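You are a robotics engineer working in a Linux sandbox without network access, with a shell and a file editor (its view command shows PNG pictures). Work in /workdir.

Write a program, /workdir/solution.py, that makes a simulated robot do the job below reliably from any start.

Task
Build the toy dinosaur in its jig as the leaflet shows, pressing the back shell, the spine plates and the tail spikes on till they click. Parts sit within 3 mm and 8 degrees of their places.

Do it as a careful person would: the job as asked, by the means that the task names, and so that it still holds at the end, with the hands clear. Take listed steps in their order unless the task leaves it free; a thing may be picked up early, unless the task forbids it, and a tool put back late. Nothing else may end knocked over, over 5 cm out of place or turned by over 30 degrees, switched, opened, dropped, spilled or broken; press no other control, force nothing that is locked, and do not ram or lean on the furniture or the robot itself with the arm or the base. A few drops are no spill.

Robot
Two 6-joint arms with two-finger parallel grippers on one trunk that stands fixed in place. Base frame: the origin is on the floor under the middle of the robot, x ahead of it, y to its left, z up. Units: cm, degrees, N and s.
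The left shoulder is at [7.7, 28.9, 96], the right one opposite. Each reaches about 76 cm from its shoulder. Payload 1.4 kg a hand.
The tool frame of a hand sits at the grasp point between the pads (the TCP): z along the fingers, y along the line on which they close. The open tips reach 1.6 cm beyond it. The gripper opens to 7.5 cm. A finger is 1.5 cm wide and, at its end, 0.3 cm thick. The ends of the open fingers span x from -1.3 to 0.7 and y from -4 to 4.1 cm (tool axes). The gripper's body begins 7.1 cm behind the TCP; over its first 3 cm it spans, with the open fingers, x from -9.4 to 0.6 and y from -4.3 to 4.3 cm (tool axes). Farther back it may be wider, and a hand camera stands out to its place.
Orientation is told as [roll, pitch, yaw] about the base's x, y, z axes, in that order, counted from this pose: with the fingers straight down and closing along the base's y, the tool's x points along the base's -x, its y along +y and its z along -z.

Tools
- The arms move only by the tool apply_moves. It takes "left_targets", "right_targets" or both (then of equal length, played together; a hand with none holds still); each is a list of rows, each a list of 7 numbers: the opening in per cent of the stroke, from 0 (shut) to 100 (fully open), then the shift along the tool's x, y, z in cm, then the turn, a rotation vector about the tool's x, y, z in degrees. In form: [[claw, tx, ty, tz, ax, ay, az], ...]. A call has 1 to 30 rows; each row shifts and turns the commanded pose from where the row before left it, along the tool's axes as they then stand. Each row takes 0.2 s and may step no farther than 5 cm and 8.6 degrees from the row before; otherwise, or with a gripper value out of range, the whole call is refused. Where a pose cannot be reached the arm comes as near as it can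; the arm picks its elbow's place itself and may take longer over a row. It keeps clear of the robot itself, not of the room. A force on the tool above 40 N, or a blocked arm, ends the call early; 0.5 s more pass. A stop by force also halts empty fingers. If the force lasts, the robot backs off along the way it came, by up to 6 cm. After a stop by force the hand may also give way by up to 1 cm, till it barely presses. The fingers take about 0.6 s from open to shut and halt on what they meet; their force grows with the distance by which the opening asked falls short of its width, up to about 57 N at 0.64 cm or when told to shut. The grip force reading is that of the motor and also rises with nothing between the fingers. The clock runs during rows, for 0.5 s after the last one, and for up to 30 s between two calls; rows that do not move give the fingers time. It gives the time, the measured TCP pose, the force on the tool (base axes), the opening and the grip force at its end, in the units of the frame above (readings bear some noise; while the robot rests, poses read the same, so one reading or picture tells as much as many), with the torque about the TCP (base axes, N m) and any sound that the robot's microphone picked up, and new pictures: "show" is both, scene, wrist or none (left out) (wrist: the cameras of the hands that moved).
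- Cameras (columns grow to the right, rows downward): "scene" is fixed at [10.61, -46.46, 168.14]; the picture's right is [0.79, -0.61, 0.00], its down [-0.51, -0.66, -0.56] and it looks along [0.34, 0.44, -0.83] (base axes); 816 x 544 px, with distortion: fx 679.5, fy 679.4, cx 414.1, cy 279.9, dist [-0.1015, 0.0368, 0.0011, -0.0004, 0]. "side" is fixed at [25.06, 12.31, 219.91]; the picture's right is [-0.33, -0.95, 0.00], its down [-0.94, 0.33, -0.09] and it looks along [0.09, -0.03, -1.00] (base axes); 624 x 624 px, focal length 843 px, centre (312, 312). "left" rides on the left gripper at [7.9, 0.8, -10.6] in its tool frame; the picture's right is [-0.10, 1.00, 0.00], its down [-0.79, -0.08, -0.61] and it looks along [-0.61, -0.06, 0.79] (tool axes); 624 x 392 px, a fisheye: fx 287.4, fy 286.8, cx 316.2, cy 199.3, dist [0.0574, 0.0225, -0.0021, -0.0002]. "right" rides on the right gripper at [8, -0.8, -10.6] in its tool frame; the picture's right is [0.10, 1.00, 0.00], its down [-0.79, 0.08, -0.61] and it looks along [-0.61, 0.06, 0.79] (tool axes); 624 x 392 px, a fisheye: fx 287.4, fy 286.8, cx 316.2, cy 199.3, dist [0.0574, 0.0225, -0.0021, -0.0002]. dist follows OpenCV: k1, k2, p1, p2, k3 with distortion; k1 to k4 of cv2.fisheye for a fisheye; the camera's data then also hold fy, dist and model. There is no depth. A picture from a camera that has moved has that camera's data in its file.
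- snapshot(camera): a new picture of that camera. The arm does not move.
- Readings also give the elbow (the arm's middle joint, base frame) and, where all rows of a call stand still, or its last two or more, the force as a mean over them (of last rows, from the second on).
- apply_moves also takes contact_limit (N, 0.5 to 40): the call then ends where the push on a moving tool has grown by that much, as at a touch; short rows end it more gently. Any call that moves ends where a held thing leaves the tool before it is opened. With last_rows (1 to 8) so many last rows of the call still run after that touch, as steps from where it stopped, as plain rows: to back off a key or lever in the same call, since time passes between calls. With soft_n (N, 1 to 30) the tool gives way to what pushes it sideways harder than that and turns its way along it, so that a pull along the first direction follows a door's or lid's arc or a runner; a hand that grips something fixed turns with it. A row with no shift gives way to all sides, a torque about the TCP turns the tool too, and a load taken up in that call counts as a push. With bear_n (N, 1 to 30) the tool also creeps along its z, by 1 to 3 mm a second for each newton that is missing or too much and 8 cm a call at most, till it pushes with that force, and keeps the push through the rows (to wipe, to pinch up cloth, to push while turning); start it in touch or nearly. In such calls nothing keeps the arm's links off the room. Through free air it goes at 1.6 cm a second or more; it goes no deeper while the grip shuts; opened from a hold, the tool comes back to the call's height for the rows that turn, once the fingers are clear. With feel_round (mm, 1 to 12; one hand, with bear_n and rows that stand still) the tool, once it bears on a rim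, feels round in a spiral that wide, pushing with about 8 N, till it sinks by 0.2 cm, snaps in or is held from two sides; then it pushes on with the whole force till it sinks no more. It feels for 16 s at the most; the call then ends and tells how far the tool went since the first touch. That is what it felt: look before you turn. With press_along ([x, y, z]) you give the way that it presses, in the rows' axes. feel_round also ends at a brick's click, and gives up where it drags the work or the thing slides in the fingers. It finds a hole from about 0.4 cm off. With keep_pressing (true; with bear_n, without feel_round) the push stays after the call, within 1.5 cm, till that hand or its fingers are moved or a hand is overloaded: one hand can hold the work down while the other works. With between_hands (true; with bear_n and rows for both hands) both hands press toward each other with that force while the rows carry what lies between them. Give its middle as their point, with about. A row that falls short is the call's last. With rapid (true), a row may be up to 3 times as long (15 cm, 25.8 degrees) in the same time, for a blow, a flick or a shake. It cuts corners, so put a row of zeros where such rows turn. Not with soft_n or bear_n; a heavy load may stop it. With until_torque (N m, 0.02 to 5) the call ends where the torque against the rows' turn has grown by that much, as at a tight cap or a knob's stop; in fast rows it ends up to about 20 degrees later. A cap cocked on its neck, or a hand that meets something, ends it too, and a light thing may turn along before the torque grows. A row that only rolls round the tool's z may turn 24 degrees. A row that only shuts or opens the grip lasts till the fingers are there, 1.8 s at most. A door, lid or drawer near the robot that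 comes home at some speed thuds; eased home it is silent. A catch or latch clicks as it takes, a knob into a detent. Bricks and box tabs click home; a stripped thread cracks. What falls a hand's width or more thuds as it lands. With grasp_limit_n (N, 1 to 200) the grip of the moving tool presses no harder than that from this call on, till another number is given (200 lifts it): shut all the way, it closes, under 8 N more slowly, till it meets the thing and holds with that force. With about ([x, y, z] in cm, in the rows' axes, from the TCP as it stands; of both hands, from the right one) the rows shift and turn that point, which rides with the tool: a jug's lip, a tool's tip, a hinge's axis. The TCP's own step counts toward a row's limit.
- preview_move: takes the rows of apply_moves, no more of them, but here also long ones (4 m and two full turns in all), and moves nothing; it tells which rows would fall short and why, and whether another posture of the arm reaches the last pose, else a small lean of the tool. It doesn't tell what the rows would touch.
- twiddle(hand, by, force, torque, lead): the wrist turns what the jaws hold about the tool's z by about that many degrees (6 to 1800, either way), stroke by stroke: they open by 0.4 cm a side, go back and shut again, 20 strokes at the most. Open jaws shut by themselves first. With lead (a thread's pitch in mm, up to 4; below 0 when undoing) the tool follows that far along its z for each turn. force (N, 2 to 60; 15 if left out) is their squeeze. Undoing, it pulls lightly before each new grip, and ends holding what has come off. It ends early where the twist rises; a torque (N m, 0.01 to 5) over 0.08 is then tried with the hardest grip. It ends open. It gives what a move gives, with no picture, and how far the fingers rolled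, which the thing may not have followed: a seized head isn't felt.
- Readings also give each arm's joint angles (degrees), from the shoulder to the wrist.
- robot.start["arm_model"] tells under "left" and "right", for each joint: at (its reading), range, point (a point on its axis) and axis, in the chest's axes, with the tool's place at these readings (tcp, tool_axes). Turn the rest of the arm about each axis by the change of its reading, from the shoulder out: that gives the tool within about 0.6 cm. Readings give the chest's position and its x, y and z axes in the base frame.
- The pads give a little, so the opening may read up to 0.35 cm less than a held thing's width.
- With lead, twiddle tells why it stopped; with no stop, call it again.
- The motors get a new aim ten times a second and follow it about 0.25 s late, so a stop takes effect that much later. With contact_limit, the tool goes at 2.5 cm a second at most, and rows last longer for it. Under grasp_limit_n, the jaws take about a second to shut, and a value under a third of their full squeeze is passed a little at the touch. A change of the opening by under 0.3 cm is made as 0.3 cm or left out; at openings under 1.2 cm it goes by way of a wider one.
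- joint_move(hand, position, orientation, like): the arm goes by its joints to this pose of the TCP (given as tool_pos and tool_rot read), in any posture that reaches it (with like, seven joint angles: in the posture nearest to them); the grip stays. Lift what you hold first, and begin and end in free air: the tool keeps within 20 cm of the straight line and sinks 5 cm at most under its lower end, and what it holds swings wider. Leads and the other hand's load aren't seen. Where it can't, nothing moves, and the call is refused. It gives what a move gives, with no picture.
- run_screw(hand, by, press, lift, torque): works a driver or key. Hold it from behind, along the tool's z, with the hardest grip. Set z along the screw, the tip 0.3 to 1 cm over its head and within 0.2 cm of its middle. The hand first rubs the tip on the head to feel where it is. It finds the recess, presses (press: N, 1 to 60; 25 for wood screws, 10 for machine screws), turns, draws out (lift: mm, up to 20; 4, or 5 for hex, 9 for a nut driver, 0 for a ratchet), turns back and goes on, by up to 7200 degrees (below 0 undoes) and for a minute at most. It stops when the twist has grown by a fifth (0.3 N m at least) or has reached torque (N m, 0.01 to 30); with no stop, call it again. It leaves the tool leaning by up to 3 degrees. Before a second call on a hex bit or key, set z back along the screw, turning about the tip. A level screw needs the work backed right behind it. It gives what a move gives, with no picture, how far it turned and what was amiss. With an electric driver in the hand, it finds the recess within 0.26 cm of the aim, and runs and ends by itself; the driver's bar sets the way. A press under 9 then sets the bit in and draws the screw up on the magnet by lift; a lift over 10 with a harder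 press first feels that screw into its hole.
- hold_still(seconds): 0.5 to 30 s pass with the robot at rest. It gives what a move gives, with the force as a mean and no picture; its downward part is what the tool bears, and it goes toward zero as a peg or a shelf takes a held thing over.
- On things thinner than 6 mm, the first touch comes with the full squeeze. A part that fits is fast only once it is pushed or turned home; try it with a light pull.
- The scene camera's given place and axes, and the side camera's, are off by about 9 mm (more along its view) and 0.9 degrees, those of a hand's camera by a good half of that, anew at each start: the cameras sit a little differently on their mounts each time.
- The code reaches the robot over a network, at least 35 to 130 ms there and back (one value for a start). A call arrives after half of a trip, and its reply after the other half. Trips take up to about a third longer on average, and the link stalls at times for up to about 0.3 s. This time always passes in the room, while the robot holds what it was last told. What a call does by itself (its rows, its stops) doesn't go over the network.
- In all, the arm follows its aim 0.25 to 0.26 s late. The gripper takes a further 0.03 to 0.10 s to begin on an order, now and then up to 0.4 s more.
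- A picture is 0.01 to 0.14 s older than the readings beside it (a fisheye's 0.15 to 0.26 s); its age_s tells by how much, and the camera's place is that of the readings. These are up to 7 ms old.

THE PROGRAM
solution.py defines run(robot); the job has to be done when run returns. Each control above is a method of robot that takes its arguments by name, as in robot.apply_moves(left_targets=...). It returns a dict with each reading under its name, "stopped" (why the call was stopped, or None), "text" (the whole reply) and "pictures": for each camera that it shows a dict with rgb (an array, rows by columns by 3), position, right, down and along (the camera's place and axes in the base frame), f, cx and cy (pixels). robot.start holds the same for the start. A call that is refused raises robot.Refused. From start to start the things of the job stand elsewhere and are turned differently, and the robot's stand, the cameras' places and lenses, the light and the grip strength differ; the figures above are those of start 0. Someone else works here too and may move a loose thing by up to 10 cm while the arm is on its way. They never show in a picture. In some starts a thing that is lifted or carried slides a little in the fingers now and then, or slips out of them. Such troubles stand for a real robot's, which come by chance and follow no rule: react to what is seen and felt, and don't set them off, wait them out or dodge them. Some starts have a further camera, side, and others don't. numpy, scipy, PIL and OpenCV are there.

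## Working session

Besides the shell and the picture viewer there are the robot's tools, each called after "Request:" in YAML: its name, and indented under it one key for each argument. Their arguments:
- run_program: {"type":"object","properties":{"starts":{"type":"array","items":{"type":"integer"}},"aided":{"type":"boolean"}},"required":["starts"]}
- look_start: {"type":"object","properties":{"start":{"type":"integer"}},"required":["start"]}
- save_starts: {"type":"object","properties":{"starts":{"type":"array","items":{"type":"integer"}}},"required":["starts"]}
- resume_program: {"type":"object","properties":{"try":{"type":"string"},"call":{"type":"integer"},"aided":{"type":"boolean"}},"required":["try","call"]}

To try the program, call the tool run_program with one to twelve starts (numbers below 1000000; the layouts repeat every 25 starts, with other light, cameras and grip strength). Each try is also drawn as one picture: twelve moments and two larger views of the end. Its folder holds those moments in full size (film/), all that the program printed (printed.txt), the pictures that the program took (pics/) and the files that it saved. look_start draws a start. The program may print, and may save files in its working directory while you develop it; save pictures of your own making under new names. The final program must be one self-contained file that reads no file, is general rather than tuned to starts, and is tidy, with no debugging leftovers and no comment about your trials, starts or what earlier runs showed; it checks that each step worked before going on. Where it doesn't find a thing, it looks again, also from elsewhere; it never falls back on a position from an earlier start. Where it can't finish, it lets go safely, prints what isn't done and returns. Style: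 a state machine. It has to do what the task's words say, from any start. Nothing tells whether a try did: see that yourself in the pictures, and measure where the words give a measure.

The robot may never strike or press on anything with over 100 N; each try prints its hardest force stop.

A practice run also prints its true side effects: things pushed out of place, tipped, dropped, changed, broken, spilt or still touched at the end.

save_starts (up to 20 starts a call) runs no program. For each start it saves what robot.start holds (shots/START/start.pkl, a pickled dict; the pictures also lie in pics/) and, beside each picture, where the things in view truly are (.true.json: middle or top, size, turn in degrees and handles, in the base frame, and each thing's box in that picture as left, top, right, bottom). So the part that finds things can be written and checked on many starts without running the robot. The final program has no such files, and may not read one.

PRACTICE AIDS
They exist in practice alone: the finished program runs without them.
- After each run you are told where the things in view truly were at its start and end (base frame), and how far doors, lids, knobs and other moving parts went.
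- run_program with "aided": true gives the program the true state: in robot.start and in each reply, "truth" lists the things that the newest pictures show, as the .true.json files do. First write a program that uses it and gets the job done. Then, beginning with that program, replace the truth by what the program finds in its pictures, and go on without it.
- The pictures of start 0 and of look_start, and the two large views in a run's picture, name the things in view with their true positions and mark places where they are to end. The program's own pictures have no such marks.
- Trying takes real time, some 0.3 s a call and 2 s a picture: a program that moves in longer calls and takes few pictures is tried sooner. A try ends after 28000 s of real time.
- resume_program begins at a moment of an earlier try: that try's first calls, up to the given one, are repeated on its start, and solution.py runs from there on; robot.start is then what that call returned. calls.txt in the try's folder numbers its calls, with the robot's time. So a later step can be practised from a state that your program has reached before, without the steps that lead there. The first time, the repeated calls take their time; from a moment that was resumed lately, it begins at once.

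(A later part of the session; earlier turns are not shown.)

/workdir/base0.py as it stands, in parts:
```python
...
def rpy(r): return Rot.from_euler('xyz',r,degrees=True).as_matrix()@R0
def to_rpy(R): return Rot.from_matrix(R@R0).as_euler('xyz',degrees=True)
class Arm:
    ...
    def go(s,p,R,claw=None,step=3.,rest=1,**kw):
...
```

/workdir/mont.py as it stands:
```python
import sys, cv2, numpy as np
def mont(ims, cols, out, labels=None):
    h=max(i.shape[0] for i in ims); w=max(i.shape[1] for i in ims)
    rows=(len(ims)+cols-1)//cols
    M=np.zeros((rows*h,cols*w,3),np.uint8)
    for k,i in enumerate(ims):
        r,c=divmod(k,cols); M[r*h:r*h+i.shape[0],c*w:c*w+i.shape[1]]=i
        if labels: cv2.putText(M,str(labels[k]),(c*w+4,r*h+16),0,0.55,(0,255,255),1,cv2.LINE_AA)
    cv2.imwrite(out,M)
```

View /workdir/v/a.png

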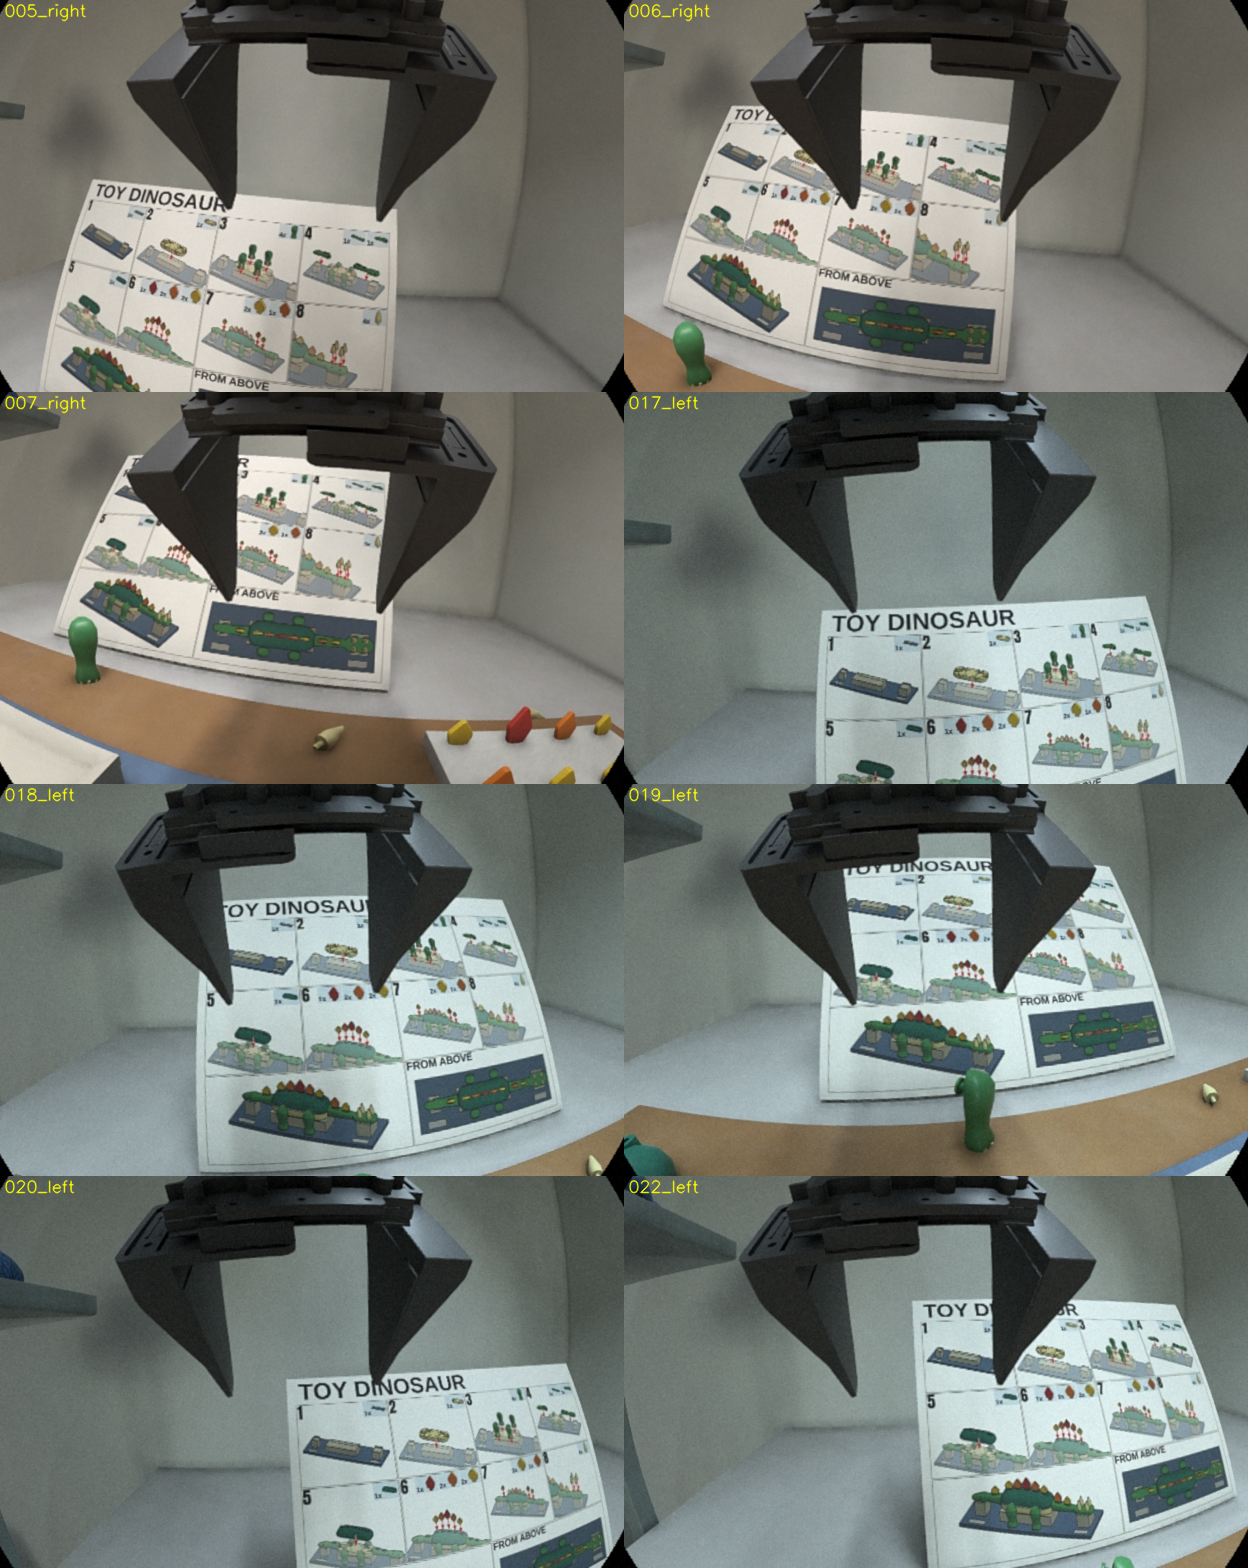

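```bash
cd /workdir; cat > kin0.py <<'E'
import numpy as np, pickle
from scipy.spatial.transform import Rotation as Rot
from base0 import rpy,to_rpy
class Kin:
    def __init__(s,start,side):
        m=start['arm_model'][side]; k=[0,1,3,4,5,6]
        s.at=np.array(m['at'])[k]; s.lo,s.hi=np.array(m['range'])[k].T
        s.pt=np.array(m['point'])[k]+np.array(start['chest position']); s.ax=np.array(m['axis'])[k]
        s.ax/=np.linalg.norm(s.ax,axis=1)[:,None]
        s.tcp=np.array(m['tcp'])+np.array(start['chest position']); s.R=np.array(m['tool_axes']).T
    def fk(s,q):
        R=np.eye(3);t=np.zeros(3);P=[];A=[]
        for i in range(6):
            P.append(R@s.pt[i]+t);A.append(R@s.ax[i])
            Q=Rot.from_rotvec(s.ax[i]*np.radians(q[i]-s.at[i])).as_matrix()
            t=R@(s.pt[i]-Q@s.pt[i])+t;R=R@Q
        return R@s.tcp+t,R@s.R,np.array(P),np.array(A)
    def ik(s,p,R,q=None):
        q=(s.at if q is None else q).copy()
        for it in range(60):
            t,Q,P,A=s.fk(q)
            e=np.r_[p-t,20*Rot.from_matrix(R@Q.T).as_rotvec()]
            if np.linalg.norm(e)<.01:break
            J=np.vstack([np.cross(A,t-P).T,20*A.T])
            d=np.degrees(np.linalg.solve(J.T@J+.5*np.eye(6),J.T@e))
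            q=np.clip(q+d*min(1,20/np.abs(d).max()),s.lo,s.hi)
        return q,np.linalg.norm(e)
if __name__=='__main__':
    np.set_printoptions(precision=2,suppress=True,linewidth=150)
    st=pickle.load(open('shots/0/start.pkl','rb'))
    for side in ('left','right'):
        K=Kin(st,side)
        t,R,P,A=K.fk([0,0,90,90,90,0]);print(t,to_rpy(R));print(P);print(A)
    K=Kin(st,'left')
    print(K.fk([-8.2, 14.2, 88.5, 77.2, 90.2, -8.1])[0])
    for z in (74,80,88):
     for pitch,roll,yaw in ((0,0,0),(0,0,90),(0,0,-90),(-15,0,0),(-30,0,0),(-45,0,0),(15,0,0)):
        ok=[x for x in np.arange(10,85,1.) if K.ik(np.array([x,30,z]),rpy([roll,pitch,yaw]))[1]<.05]
        print(z,pitch,yaw,min(ok),max(ok),K.ik(np.array([max(ok),30,z]),rpy([roll,pitch,yaw]))[0])
E
python3 kin0.py
```

```text
[ 28.11  30.02 104.4 ] [-0.01 -0.   -0.  ]
[[  6.01  30.02  91.94]
 [  8.01  30.01  96.03]
 [  8.01  30.01 122.43]
 [ 32.51  30.02 128.43]
 [ 36.46  30.02 121.03]
 [ 32.51  30.02 117.5 ]]
[[ 0.  0. -1.]
 [ 0.  1.  0.]
 [ 0.  1.  0.]
 [ 0.  1. -0.]
 [ 1. -0.  0.]
 [-0.  0.  1.]]
[ 28.11 -29.97 104.4 ] [ 0. -0.  0.]
[[  6.01 -29.98  91.94]
 [  8.01 -29.97  96.03]
 [  8.01 -29.97 122.43]
 [ 32.51 -29.98 128.43]
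 [ 36.46 -29.98 121.03]
 [ 32.51 -29.98 117.5 ]]
[[ 0.  0.  1.]
 [-0.  1.  0.]
 [-0.  1. -0.]
 [-0.  1.  0.]
 [-1. -0. -0.]
 [ 0.  0. -1.]]
[34.99 34.88 98.05]
74 0 0 12.0 55.0 [ 0.02 82.93 23.66 73.4  90.01  0.03]
74 0 90 16.0 59.0 [-4.72 80.66 28.3  71.03 90.01 85.28]
74 0 -90 16.0 59.0 [  4.77  80.71  28.19  71.09  90.   -85.23]
74 -15 0 19.0 61.0 [ 0.02 79.24 30.45 55.31 90.01  0.02]
74 -30 0 25.0 67.0 [ 0.02 78.88 34.26 36.86 90.02  0.02]
74 -45 0 31.0 73.0 [ 0.02 84.56 29.32 21.13 90.02  0.02]
74 15 0 10.0 49.0 [ 0.02 85.5  22.88 86.61 90.    0.03]
80 0 0 10.0 54.0 [ 0.02 72.39 31.34 76.26 90.01  0.03]
80 0 90 10.0 58.0 [-4.81 70.97 34.18 74.85 90.01 85.19]
80 0 -90 10.0 58.0 [  4.86  70.98  34.15  74.86  90.   -85.14]
80 -15 0 12.0 61.0 [ 0.02 80.74 13.76 70.4  90.01  0.02]
80 -30 0 21.0 67.0 [ 0.02 75.57 27.27 47.16 90.02  0.02]
80 -45 0 30.0 73.0 [ 0.02 78.88 27.19 28.92 90.02  0.02]
80 15 0 10.0 48.0 [ 0.02 73.29 34.   87.71 90.    0.03]
88 0 0 10.0 52.0 [ 0.02 62.79 32.01 85.2  90.01  0.03]
88 0 90 10.0 56.0 [-5.01 61.45 34.61 83.94 90.01 85.  ]
88 0 -90 10.0 56.0 [  5.06  61.46  34.59  83.95  90.   -84.94]
88 -15 0 10.0 59.0 [ 0.02 71.58 13.76 79.6  90.01  0.02]
88 -30 0 11.0 65.0 [ 0.02 64.48 31.06 54.46 90.02  0.02]
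88 -45 0 19.0 72.0 [ 0.02 73.27 20.28 41.44 90.02  0.02]
88 15 0 10.0 44.0 [ 0.03 53.76 53.57 87.68 90.    0.03]
```

```bash
cd /workdir; cat base0.py > solution.py; sed -n '/^class Kin/,/^if __name__/p' kin0.py | head -n -1 >> solution.py; cat > ex_common.py <<'E'
class Arm2(Arm):
    def __init__(s,robot,side):
        super().__init__(robot,side); s.K=Kin(robot.start,side)
        s.cam=np.array([7.9,0.8 if side=='left' else -0.8,-10.6])
    def ok(s,p,R):
        q=np.array(s.r[s.side+'_joint angles'])[[0,1,3,4,5,6]]
        q,e=s.K.ik(np.array(p,float),R,q); return e<.05 and q[2]>15
    def view(s,tgt,yaw,pitch,dist,up=15,zmin=80.,label=''):
        R=rpy([0,pitch,yaw]); a=np.radians(37.7-up)
        d=R@np.array([-np.sin(a),0,np.cos(a)])
        while True:
            p=np.array(tgt)-d*dist-R@s.cam
            if p[2]>=zmin: break
            dist+=.25
        if not s.ok(p,R): print('skip',label,yaw,pitch,p); return
        if np.linalg.norm(p-s.cp)>12: s.go(np.r_[s.cp[:2],max(s.cp[2],86)],s.cR,rest=0)
        r=s.go(p,R,show='wrist',rest=2); s.save(r,label)
    n=0
    def save(s,r,label):
        pic=r['pictures'][s.side]; Arm2.n+=1
        pickle.dump((pic,{k:v for k,v in r.items() if k not in('pictures','text')}),open(f'x{Arm2.n:03d}_{label}.pkl','wb'))
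E
cat ex_common.py >> solution.py; cat >> solution.py <<'E'
def run(robot):
    L=Arm2(robot,'left'); Rr=Arm2(robot,'right')
    Rr.go([30,-25,95],rpy([0,0,0]))
    L.go([45,25,98],rpy([0,-45,0]),claw=100)
    for y in (35,25,14,4):
      for x,z in ((63,99),(59,91),(55,83)):
        r=L.go([x,y,z],rpy([0,-45,0]),show='wrist'); L.save(r,'leaf')
      L.go([55,y,99],rpy([0,-45,0]))
    L.go([40,20,92],rpy([0,0,0]))
    for lab,t,ys in (('tail',(24.8,6.8,74),(-90,-45,0,-135)),('leg',(27.6,37.9,75.6),(-90,-30,30,90,130)),('belly',(23.8,49.2,74),(120,70,34,-10)),('back',(40.2,44.4,75),(90,41,-10,-50))):
        for y in ys:
            for p in (15,-25):
                L.view(t,y,p,10,zmin=81,label=lab)
    L.go([30,35,95],rpy([0,0,0]))
    for lab,t,ys in (('head',(26.5,-24,74),(-90,-27,20,63,120)),):
        for y in ys:
            for p in (15,-25):
                Rr.view(t,y,p,10,zmin=79,label=lab)
E
```

```text
(no output)
```

Request:
run_program:
  starts: [20]

```text
start 20: the program ran to its end; ended at 123 s after 66 calls; force stops 0; side effects: none; picture: runs/004_start20/film.png
truly, at the start (base frame, cm): belly shell middle [23.8, 49.2, 74.1], turned -146.0 degrees; dinosaur leg middle [19.6, 22.6, 75.6], turned 66.0 degrees; dinosaur leg middle [33.6, 55.3, 75.6], turned 180.0 degrees; dinosaur leg middle [27.6, 37.9, 75.6], turned -175.0 degrees; dinosaur leg middle [57.4, 43.9, 74.8], turned -174.0 degrees; dinosaur head middle [26.5, -24.0, 74.1], turned 153.0 degrees; dinosaur tail middle [24.8, 6.8, 74.1], turned -87.0 degrees; back shell middle [40.2, 44.4, 74.9], turned 41.0 degrees; small spine plate middle [41.0, -11.0, 74.6], turned -90.0 degrees; medium spine plate middle [41.0, -21.0, 74.9], turned -90.0 degrees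; large spine plate middle [46.5, -11.0, 75.2], turned -90.0 degrees; medium spine plate middle [41.0, -6.0, 74.9], turned -90.0 degrees; small spine plate middle [46.5, -6.0, 74.6], turned -90.0 degrees; medium spine plate middle [46.5, -16.0, 74.9], turned -90.0 degrees; small spine plate middle [41.0, -16.0, 74.6], turned -90.0 degrees; small spine plate middle [46.5, -21.0, 74.6], turned -90.0 degrees
truly, at the end (base frame, cm): belly shell middle [23.8, 49.2, 74.1], turned -146.0 degrees; dinosaur leg middle [19.6, 22.6, 75.6], turned 66.0 degrees; dinosaur leg middle [33.6, 55.3, 75.6], turned 180.0 degrees; dinosaur leg middle [27.6, 37.9, 75.6], turned -175.0 degrees; dinosaur leg middle [57.4, 43.9, 74.8], turned -174.0 degrees; dinosaur head middle [26.5, -24.0, 74.1], turned 153.0 degrees; dinosaur tail middle [24.8, 6.8, 74.1], turned -87.0 degrees; back shell middle [40.2, 44.4, 74.9], turned 41.0 degrees; small spine plate middle [41.0, -11.0, 74.6], turned -90.0 degrees; medium spine plate middle [41.0, -21.0, 74.9], turned -90.0 degrees; large spine plate middle [46.5, -11.0, 75.2], turned -90.0 degrees; medium spine plate middle [41.0, -6.0, 74.9], turned -90.0 degrees; small spine plate middle [46.5, -6.0, 74.6], turned -90.0 degrees; medium spine plate middle [46.5, -16.0, 74.9], turned -90.0 degrees; small spine plate middle [41.0, -16.0, 74.6], turned -90.0 degrees; small spine plate middle [46.5, -21.0, 74.6], turned -90.0 degrees
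4, 2.6, -0.1] w 7.5 t 79.8 None
left cmd [41.   42.54 81.01] [ -0. -25.  90.] got [33.87 -1.9  84.51] [-0.8, -35.0, 35.7] F [0.8, -0.9, 1.2] w 7.5 t 81.9 None
left cmd [42.54 45.38 81.05] [ 0. 15. 41.] got [38.16 -2.75 84.25] [5.7, 0.6, -9.6] F [-11.7, 10.0, -3.1] w 7.5 t 84.3 None
left cmd [39.32 42.58 81.01] [  0. -25.  41.] got [32.54 -0.24 83.57] [10.7, -33.3, -16.4] F [2.8, -4.5, -0.9] w 7.5 t 86.4 None
left cmd [42.43 43.19 81.05] [ -0.  15. -10.] got [34.53 -2.04 84.46] [16.1, 4.4, -49.9] F [-5.0, 7.2, -0.5] w 7.5 t 88.6 None
left cmd [38.23 43.93 81.01] [  0. -25. -10.] got [32.09  1.43 83.12] [18.8, -32.4, -61.6] F [2.2, -3.2, -0.4] w 7.5 t 90.7 None
left cmd [41.14 42.04 81.05] [  0.  15. -50.] got [32.64 -1.48 83.83] [20.1, 9.7, -83.3] F [-2.8, 5.9, -0.9] w 7.5 t 92.9 None
left cmd [38.39 45.31 81.01] [ -0. -25. -50.] got [32.46  2.71 82.99] [22.0, -26.2, -98.1] F [3.3, -3.1, -0.9] w 7.5 t 95.1 None
left cmd [30. 35. 95.] [0. 0. 0.] got [15.78  0.86 92.02] [10.0, -17.7, -40.1] F [0.1, 5.1, -1.9] w 7.5 t 97.4 None
right cmd [ 30. -25.  95.] [0. 0. 0.] got [ 30.21 -25.01  94.98] [-0.4, 0.2, -0.1] F [0.6, 0.9, -0.1] w 7.5 t 98.2 None
right cmd [ 27.3  -26.54  79.06] [  0.  15. -90.] got [ 27.5  -26.71  79.2 ] [0.6, 14.3, -89.2] F [0.2, 0.2, 2.3] w 7.5 t 101.7 None
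right cmd [ 27.3  -23.25  79.  ] [  0. -25. -90.] got [ 27.14 -23.28  79.06] [0.0, -24.6, -89.9] F [-2.0, -3.2, 1.0] w 7.5 t 103.9 None
right cmd [ 29.13 -24.44  79.06] [  0.  15. -27.] got [ 29.05 -24.41  79.22] [-0.1, 14.3, -27.2] F [-3.5, 0.9, 0.4] w 7.5 t 106.8 None
right cmd [ 26.2  -22.95  79.  ] [  0. -25. -27.] got [ 26.6  -23.22  78.9 ] [-0.1, -18.5, -26.8] F [3.2, -0.6, -1.2] w 7.5 t 108.6 None
right cmd [ 28.62 -22.38  79.06] [ 0. 15. 20.] got [ 29.23 -22.77  79.03] [4.0, 18.5, 20.6] F [-1.5, -1.2, 1.2] w 7.5 t 111.3 None
right cmd [ 25.52 -23.5   79.  ] [  0. -25.  20.] got [ 25.93 -23.71  78.99] [4.1, -19.0, 18.2] F [2.1, 1.4, -1.0] w 7.5 t 113.5 None
right cmd [ 26.94 -21.37  79.06] [ 0. 15. 63.] got [ 27.36 -21.59  79.19] [6.9, 14.9, 64.1] F [-3.3, -2.3, 0.6] w 7.5 t 116.0 None
right cmd [ 25.45 -24.3   79.  ] [  0. -25.  63.] got [ 26.   -24.46  79.08] [7.3, -23.1, 59.9] F [3.5, 1.8, -0.9] w 7.5 t 118.2 None
right cmd [ 24.54 -22.2   79.06] [  0.  15. 120.] got [ 25.1  -22.85  79.23] [1.9, 2.8, 108.3] F [-1.1, -2.2, 0.5] w 7.5 t 120.6 None
right cmd [ 26.18 -25.05  79.  ] [  0. -25. 120.] got [ 26.18 -25.88  78.48] [2.3, -36.0, 107.4] F [-1.5, 1.6, 0.8] w 7.5 t 122.7 None
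```

```bash
cd /workdir; sed -n 1,48p runs/004_start20/printed.txt | cut -c1-150; ls runs/004_start20 | head -70 | tr '\n' ' '
```

```text
right cmd [ 30. -25.  95.] [0. 0. 0.] got [ 30.37 -24.94  95.01] [-0.5, 0.1, 0.1] F [3.5, 1.2, 0.4] w 7.5 t 2.2 None
left cmd [45. 25. 98.] [  0. -45.   0.] got [45.21 24.9  97.91] [-0.5, -44.7, 0.2] F [3.8, -1.0, 1.0] w 7.5 t 4.1 None
left cmd [63. 35. 99.] [  0. -45.   0.] got [62.88 34.9  99.61] [0.1, -45.8, 0.2] F [-7.6, -1.9, -4.0] w 7.5 t 6.3 None
left cmd [59. 35. 91.] [  0. -45.   0.] got [58.88 35.03 90.56] [-0.1, -44.2, 0.3] F [6.5, 0.9, -0.5] w 7.5 t 7.6 None
left cmd [55. 35. 83.] [  0. -45.   0.] got [55.14 34.95 83.14] [0.0, -45.1, 0.2] F [3.9, -0.2, 0.8] w 7.5 t 9.0 None
left cmd [55. 35. 99.] [  0. -45.   0.] got [54.96 34.82 98.  ] [-0.1, -44.1, 0.2] F [-1.2, 0.6, -2.6] w 7.5 t 11.0 None
left cmd [63. 25. 99.] [  0. -45.   0.] got [63.1  25.06 99.47] [-0.2, -45.9, -0.4] F [-7.5, 0.9, -2.9] w 7.5 t 12.7 None
left cmd [59. 25. 91.] [  0. -45.   0.] got [59.12 25.25 90.45] [0.0, -44.2, -0.5] F [6.9, -0.4, -0.3] w 7.5 t 14.1 None
left cmd [55. 25. 83.] [  0. -45.   0.] got [55.19 25.18 83.1 ] [0.0, -44.9, -0.4] F [3.5, -1.0, 0.4] w 7.5 t 15.4 None
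left cmd [55. 25. 99.] [  0. -45.   0.] got [54.8  25.06 98.11] [0.1, -44.0, -0.6] F [-0.9, -0.3, -1.8] w 7.5 t 17.4 None
left cmd [63. 14. 99.] [  0. -45.   0.] got [63.01 14.03 99.36] [-0.3, -45.5, -0.3] F [-9.8, 4.1, -3.6] w 7.5 t 19.1 None
left cmd [59. 14. 91.] [  0. -45.   0.] got [58.92 13.95 90.33] [0.4, -44.0, -0.7] F [6.2, -2.5, -0.3] w 7.5 t 20.5 None
left cmd [55. 14. 83.] [  0. -45.   0.] got [54.88 14.06 82.64] [0.3, -44.3, -0.6] F [4.3, -1.1, 0.0] w 7.5 t 21.9 None
left cmd [55. 14. 99.] [  0. -45.   0.] got [54.83 14.11 97.95] [0.5, -43.9, -0.8] F [-0.6, 0.4, -3.0] w 7.5 t 23.8 None
left cmd [63.  4. 99.] [  0. -45.   0.] got [ 61.9    5.61 100.47] [-1.5, -46.9, 0.7] F [-6.0, 3.7, -0.3] w 7.5 t 25.4 None
left cmd [59.  4. 91.] [  0. -45.   0.] got [57.23  5.83 89.12] [1.9, -42.3, -1.7] F [9.4, -5.8, -0.5] w 7.5 t 26.8 None
left cmd [55.  4. 83.] [  0. -45.   0.] got [53.62  5.54 82.72] [0.4, -44.3, -0.7] F [4.2, -3.1, -0.9] w 7.5 t 28.1 None
left cmd [55.  4. 99.] [  0. -45.   0.] got [53.5   5.73 97.95] [0.7, -44.0, -1.0] F [0.1, 0.1, -3.3] w 7.5 t 30.1 None
left cmd [40. 20. 92.] [0. 0. 0.] got [38.98 21.35 91.86] [0.1, -0.4, 0.3] F [2.8, -0.7, 0.1] w 7.5 t 32.4 None
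left cmd [40. 20. 92.] [0. 0. 0.] got [38.96 21.36 91.87] [0.1, -0.3, 0.3] F [3.9, -1.3, 0.5] w 7.5 t 33.2 None
left cmd [24.    4.53 81.04] [  0.  15. -90.] got [22.65  6.16 81.45] [-0.2, 14.7, -89.6] F [0.8, 1.3, 1.1] w 7.5 t 36.7 None
left cmd [24.    9.77 81.02] [  0. -25. -90.] got [22.7   6.24 81.21] [0.0, 14.4, -89.6] F [1.0, -3.3, -1.3] w 7.5 t 37.5 None
left cmd [25.84  4.63 81.04] [  0.  15. -45.] got [23.94  3.12 78.81] [17.5, 32.3, -54.2] F [-4.3, 6.1, 1.6] w 7.5 t 39.3 None
left cmd [22.14  8.33 81.02] [ -0. -25. -45.] got [22.62  5.72 79.58] [15.9, 18.2, -58.0] F [3.7, -6.6, -2.9] w 7.5 t 40.6 None
left cmd [27.07  6.   81.04] [ 0. 15.  0.] got [25.11  3.85 78.03] [28.9, 23.9, -28.3] F [-3.6, 6.8, 1.0] w 7.5 t 42.2 None
left cmd [21.83  6.   81.02] [  0. -25.   0.] got [21.99  6.35 78.83] [26.9, 4.8, -38.7] F [2.3, -4.8, -1.9] w 7.5 t 43.7 None
left cmd [22.63  5.76 81.04] [   0.   15. -135.] got [21.99  6.34 78.84] [26.8, 5.1, -39.4] F [1.6, -3.6, -0.6] w 7.5 t 44.5 None
left cmd [26.33  9.46 81.02] [   0.  -25. -135.] got [21.98  6.34 78.85] [26.8, 5.1, -39.4] F [1.5, -3.8, -1.7] w 7.5 t 45.3 None
left cmd [26.33  9.46 86.  ] [   0.  -25. -135.] got [22.74  3.2  83.08] [26.5, 4.1, -40.2] F [-1.4, 6.9, 0.1] w 7.5 t 46.2 None
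left cmd [26.8  35.42 81.15] [  0.  15. -90.] got [22.08  3.18 83.12] [27.0, 4.0, -38.2] F [-0.7, 4.8, 1.0] w 7.5 t 47.0 None
skip leg -90 -25 [26.8        39.20395907 81.10954071]
left cmd [29.34 35.97 81.15] [  0.  15. -30.] got [22.9   5.23 83.81] [6.5, -13.1, 16.3] F [1.0, -4.0, -0.8] w 7.5 t 49.8 None
left cmd [26.07 37.86 81.11] [  0. -25. -30.] got [21.1   4.43 83.36] [6.0, -35.9, 14.8] F [1.0, -2.5, 1.5] w 7.5 t 51.2 None
left cmd [30.14 38.44 81.15] [-0. 15. 30.] got [23.18  7.87 83.67] [-7.6, 0.2, 71.3] F [2.2, -2.3, -0.1] w 7.5 t 53.8 None
left cmd [26.87 36.56 81.11] [ -0. -25.  30.] got [23.19  7.89 83.66] [-7.6, 0.2, 71.2] F [1.6, -2.6, 0.8] w 7.5 t 54.6 None
left cmd [28.4  40.38 81.15] [ 0. 15. 90.] got [23.36  8.05 83.69] [-7.3, 0.7, 72.1] F [4.1, -3.0, -1.9] w 7.5 t 55.4 None
left cmd [28.4  36.6  81.11] [ -0. -25.  90.] got [23.37  8.09 83.64] [-7.4, 0.5, 72.1] F [-0.3, -0.7, 0.2] w 7.5 t 56.2 None
left cmd [26.62 40.31 81.15] [  0.  15. 130.] got [23.49  8.47 83.47] [-7.1, 2.8, 74.0] F [2.3, -2.2, 0.4] w 7.5 t 56.9 None
skip leg 130 -25 [29.05100429 37.41533949 81.10954071]
left cmd [23.36 51.57 81.04] [  0.  15. 120.] got [30.42 17.69 86.06] [-5.3, 1.7, 65.1] F [-2.9, 1.1, -1.1] w 7.5 t 58.7 None
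left cmd [25.98 47.03 81.02] [  0. -25. 120.] got [28.66 13.31 85.14] [-6.0, -33.2, 68.0] F [-1.4, 3.7, -0.9] w 7.5 t 60.5 None
left cmd [25.33 51.06 81.04] [ 0. 15. 70.] got [31.45 16.04 85.94] [3.8, 4.4, 16.1] F [-4.4, 1.4, -0.7] w 7.5 t 63.2 None
left cmd [23.54 46.14 81.02] [  0. -25.  70.] got [26.51 14.66 84.88] [4.9, -34.4, 12.6] F [1.8, -2.4, -0.1] w 7.5 t 65.4 None
left cmd [26.13 49.81 81.04] [-0. 15. 34.] got [30.95 14.63 85.79] [9.3, 8.3, -18.9] F [-3.6, 2.4, -0.3] w 7.5 t 68.0 None
left cmd [21.79 46.88 81.02] [  0. -25.  34.] got [26.15 16.54 85.05] [10.4, -29.6, -25.5] F [3.5, -2.9, -0.2] w 7.5 t 70.1 None
left cmd [25.9  48.02 81.04] [ -0.  15. -10.] got [29.34 13.9  85.35] [10.7, 16.0, -61.4] F [-2.8, 3.4, -0.6] w 7.5 t 72.7 None
left cmd [20.74 48.93 81.02] [  0. -25. -10.] got [27.24 18.46 85.37] [11.3, -22.0, -69.1] F [3.1, -2.5, 0.7] w 7.5 t 74.8 None
left cmd [20.74 48.93 86.  ] [  0. -25. -10.] got [26.3  18.17 89.71] [11.0, -22.2, -69.5] F [0.0, 0.4, -2.5] w 7.5 t 75.8 None
calls.txt film film.png pics printed.txt solution.py x001_leaf.pkl x002_leaf.pkl x003_leaf.pkl x004_leaf.pkl x005_leaf.pkl x006_leaf.pkl x007_leaf.pkl x008_leaf.pkl x009_leaf.pkl x010_leaf.pkl x011_leaf.pkl x012_leaf.pkl x013_tail.pkl x014_tail.pkl x015_tail.pkl x016_tail.pkl x017_tail.pkl x018_tail.pkl x019_tail.pkl x020_tail.pkl x021_leg.pkl x022_leg.pkl x023_leg.pkl x024_leg.pkl x025_leg.pkl x026_leg.pkl x027_leg.pkl x028_leg.pkl x029_belly.pkl x030_belly.pkl x031_belly.pkl x032_belly.pkl x033_belly.pkl x034_belly.pkl x035_belly.pkl x036_belly.pkl x037_back.pkl x038_back.pkl x039_back.pkl x040_back.pkl x041_back.pkl x042_back.pkl x043_back.pkl x044_back.pkl x045_head.pkl x046_head.pkl x047_head.pkl x048_head.pkl x049_head.pkl x050_head.pkl x051_head.pkl x052_head.pkl x053_head.pkl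 x054_head.pkl 
```

```bash
cd /workdir; cat > und.py <<'E'
import numpy as np, cv2, pickle
def project(c,P):
    X=(np.asarray(P,float)-c['position'])@np.array([c['right'],c['down'],c['along']]).T
    r=np.hypot(X[...,0],X[...,1]);th=np.arctan2(r,X[...,2]);k=c['dist']
    td=th*(1+k[0]*th**2+k[1]*th**4+k[2]*th**6+k[3]*th**8)/np.maximum(r,1e-9)
    return np.stack([c['f']*X[...,0]*td+c['cx'],c['fy']*X[...,1]*td+c['cy']],-1)
def look(c,tgt,half,n=500,up=(0,0,1)):
    p=np.array(c['position']);a=np.array(tgt)-p;D=np.linalg.norm(a);a/=D
    r=np.cross(a,up);r/=np.linalg.norm(r);d=np.cross(a,r)
    if np.isscalar(half): half=(half,half)
    u,v=np.meshgrid(np.linspace(-half[0],half[0],n),np.linspace(-half[1],half[1],int(n*half[1]/half[0])))
    uv=project(c,np.array(tgt)+u[...,None]*r+v[...,None]*d).astype(np.float32)
    return cv2.remap(c['rgb'][...,::-1].copy(),uv[...,0],uv[...,1],cv2.INTER_CUBIC)
E
python3 -c "
from mont import *; from und import *
import glob
fs=sorted(glob.glob('runs/004_start20/x*leaf.pkl'))
ims=[]
for k in (0,1,2,3,4,5,6,7,8,9,10,11):
    c=pickle.load(open(fs[k],'rb'))[0]
    ims.append(cv2.rotate(c['rgb'][...,::-1].copy(),cv2.ROTATE_180))
mont(ims,3,'v/a.png',list(range(12)))
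"
```

```text
(no output)
```

View /workdir/v/a.png

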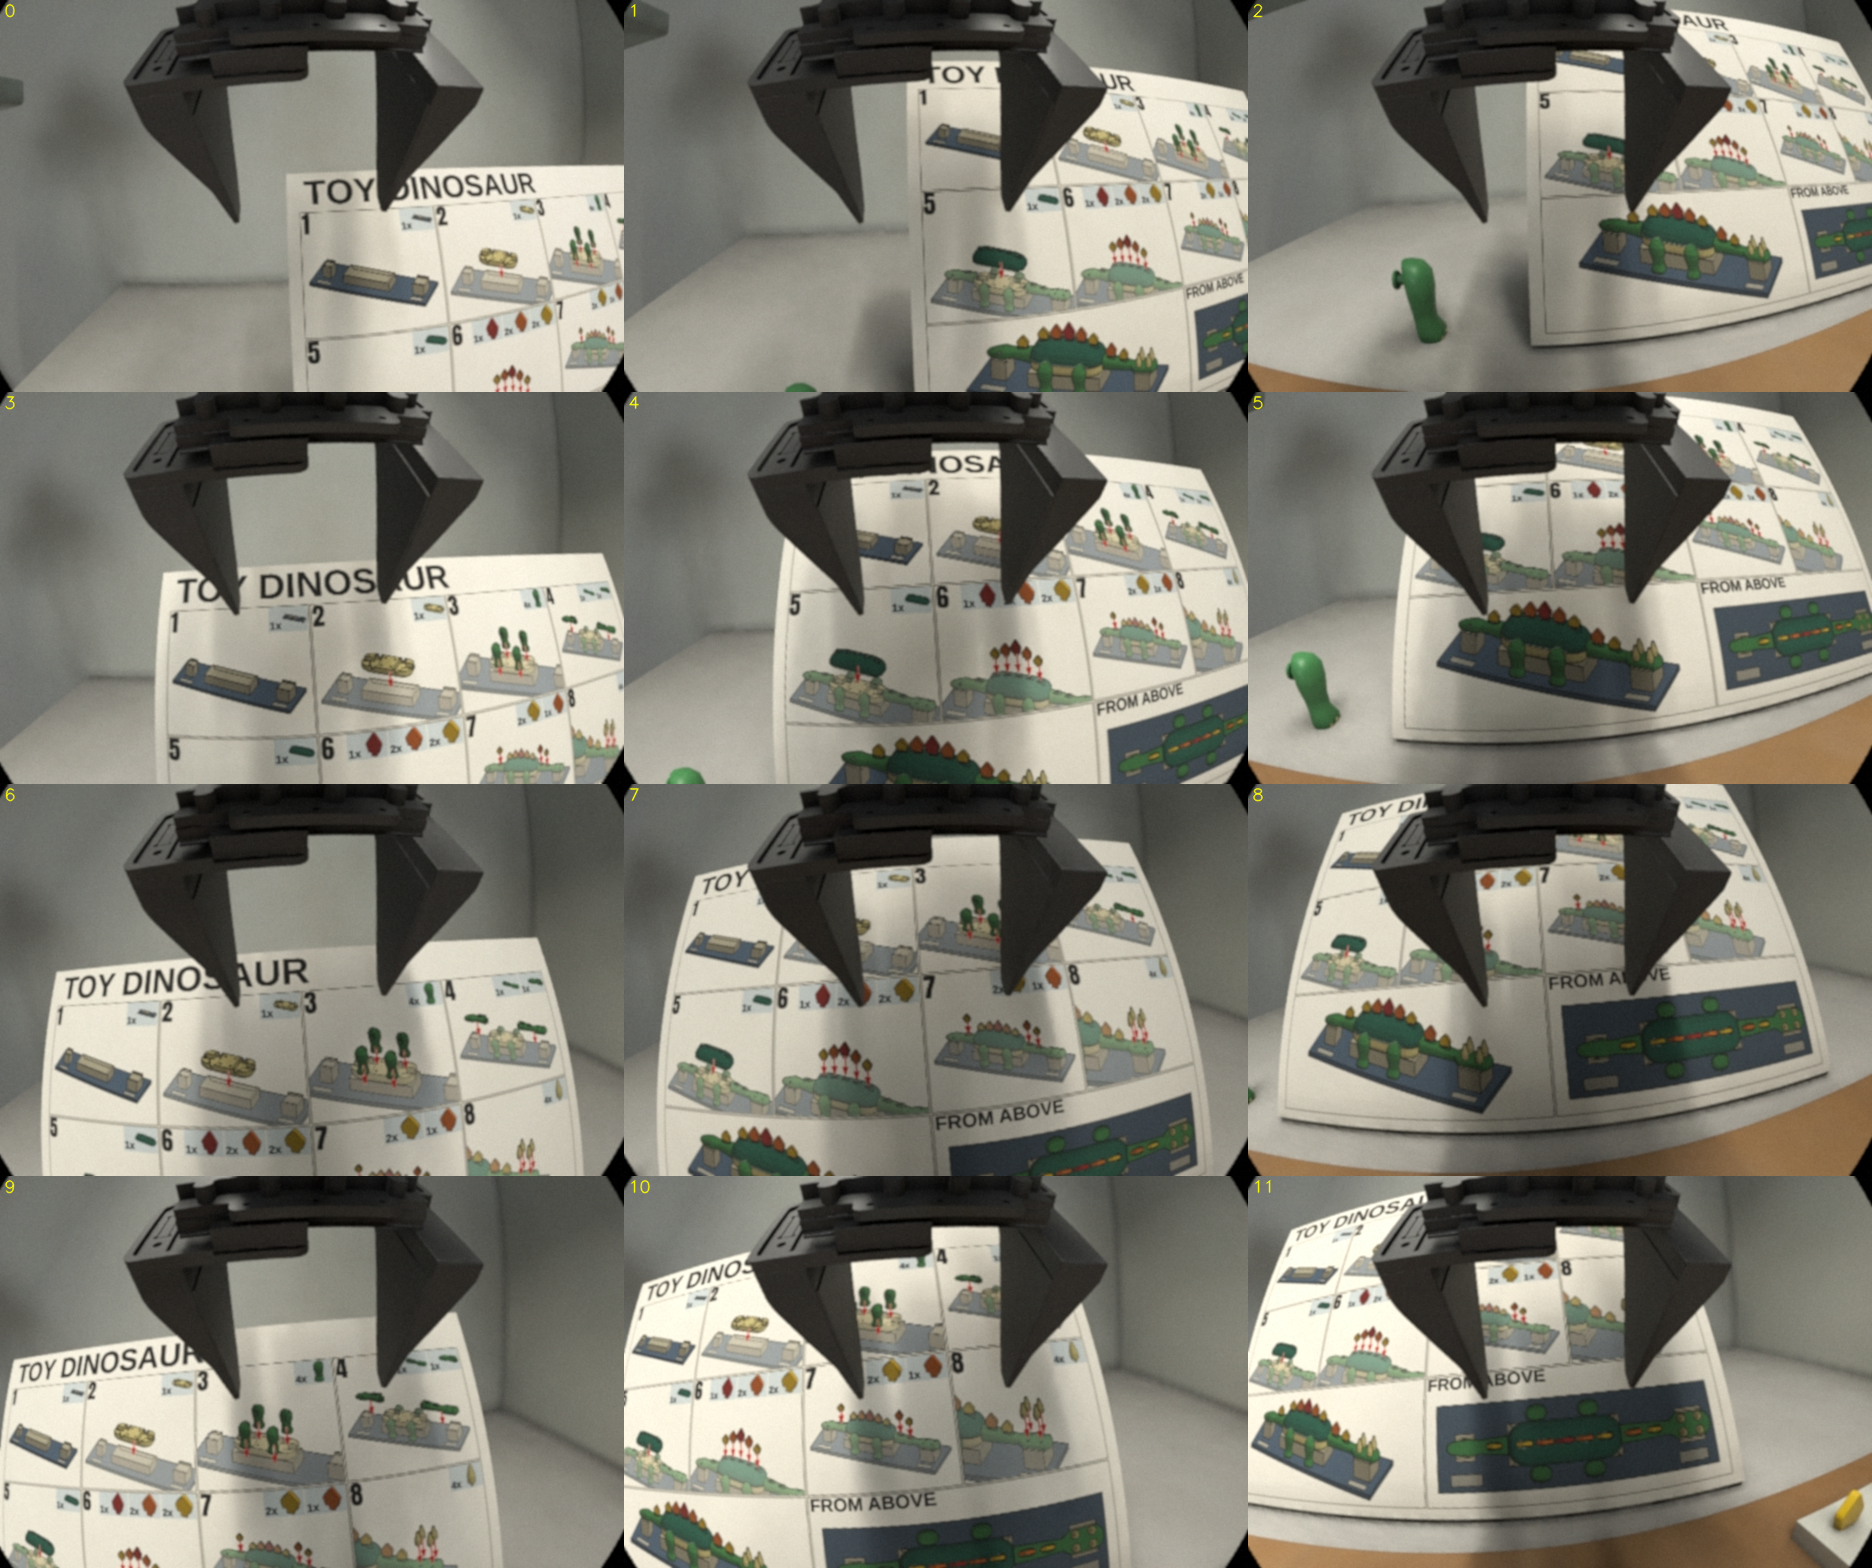

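```bash
cd /workdir; python3 -c "
from mont import *; from und import *
import glob
fs=sorted(glob.glob('runs/004_start20/x*leaf.pkl'))
def g(k,box,s):
    c=pickle.load(open(fs[k],'rb'))[0]
    im=cv2.rotate(c['rgb'][...,::-1].copy(),cv2.ROTATE_180)[box[1]:box[3],box[0]:box[2]]
    im=np.clip(im*1.3,0,255).astype(np.uint8)
    return cv2.resize(im,None,fx=s,fy=s,interpolation=cv2.INTER_CUBIC)
a=g(5,(180,195,450,325),4);b=g(11,(180,195,480,325),4)
mont([a,b],1,'v/a.png')
"
```

```text
(no output)
```

View /workdir/v/a.png

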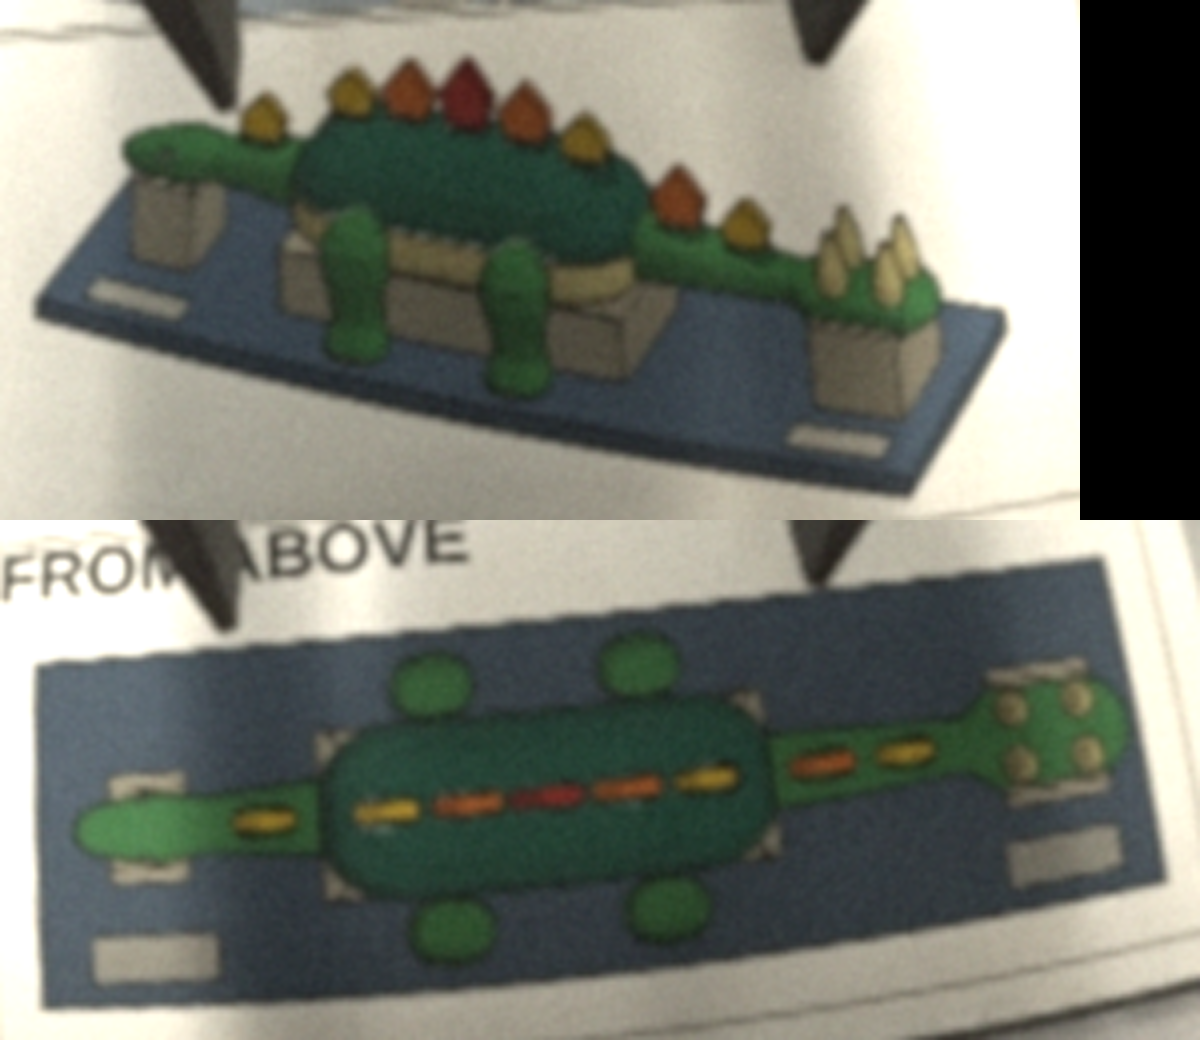

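```bash
cd /workdir; cat base0.py > solution.py; sed -n '/^class Kin/,/^if __name__/p' kin0.py | head -n -1 >> solution.py; cat ex_common.py >> solution.py; cat >> solution.py <<'E'
def brief(r):
    return '\n'.join(l for l in r['text'].split('\n') if not l.startswith(('right_','chest','left_elbow','left_ft','left_grasp')))
def run(robot):
    L=Arm2(robot,'left')
    print([a for a in dir(robot) if not a.startswith('_')])
    L.go([40,30,90],rpy([0,0,0]))
    r=robot.preview_move(left_targets=[[100,0,0,0,0,0,0]]); print(r)
    r=robot.preview_move(left_targets=[[100,-10,0,0,0,0,0],[100,-10,0,0,0,0,0]]); print(r)
    r=robot.preview_move(left_targets=[[100,10,0,0,0,0,0],[100,10,0,0,0,0,0],[100,5,0,0,0,0,0]]); print(r)
    r=L.go([60,30,90],rpy([0,0,0])); print(brief(r))
    r=robot.joint_move(hand='left',position=[40,30,90],orientation=[0,0,0]); print(brief(r))
    L.cp=np.array([40,30,90.])
    r=L.go([40,30,90],rpy([0,0,0]))
    for k in range(12): L.go([40+.1*k,30,90],rpy([0,0,0]),rest=0)
    for k in range(12): L.go([41.1-.1*k,30,90],rpy([0,0,0]),rest=0)
    for k in range(8): L.go([40,30+.1*k,90],rpy([0,0,0]),rest=0)
    for k in range(8): L.go([40,30.7-.1*k,90],rpy([0,0,0]),rest=0)
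    for k in range(8): L.go([40,30,90-.1*k],rpy([0,0,0]),rest=0)
    for k in range(8): L.go([40,30,89.3+.1*k],rpy([0,0,0]),rest=0)
    r=robot.hold_still(seconds=3); print(brief(r))
    r=robot.snapshot(camera='left'); print(r.keys(), r['text'])
E
```

```text
(no output)
```

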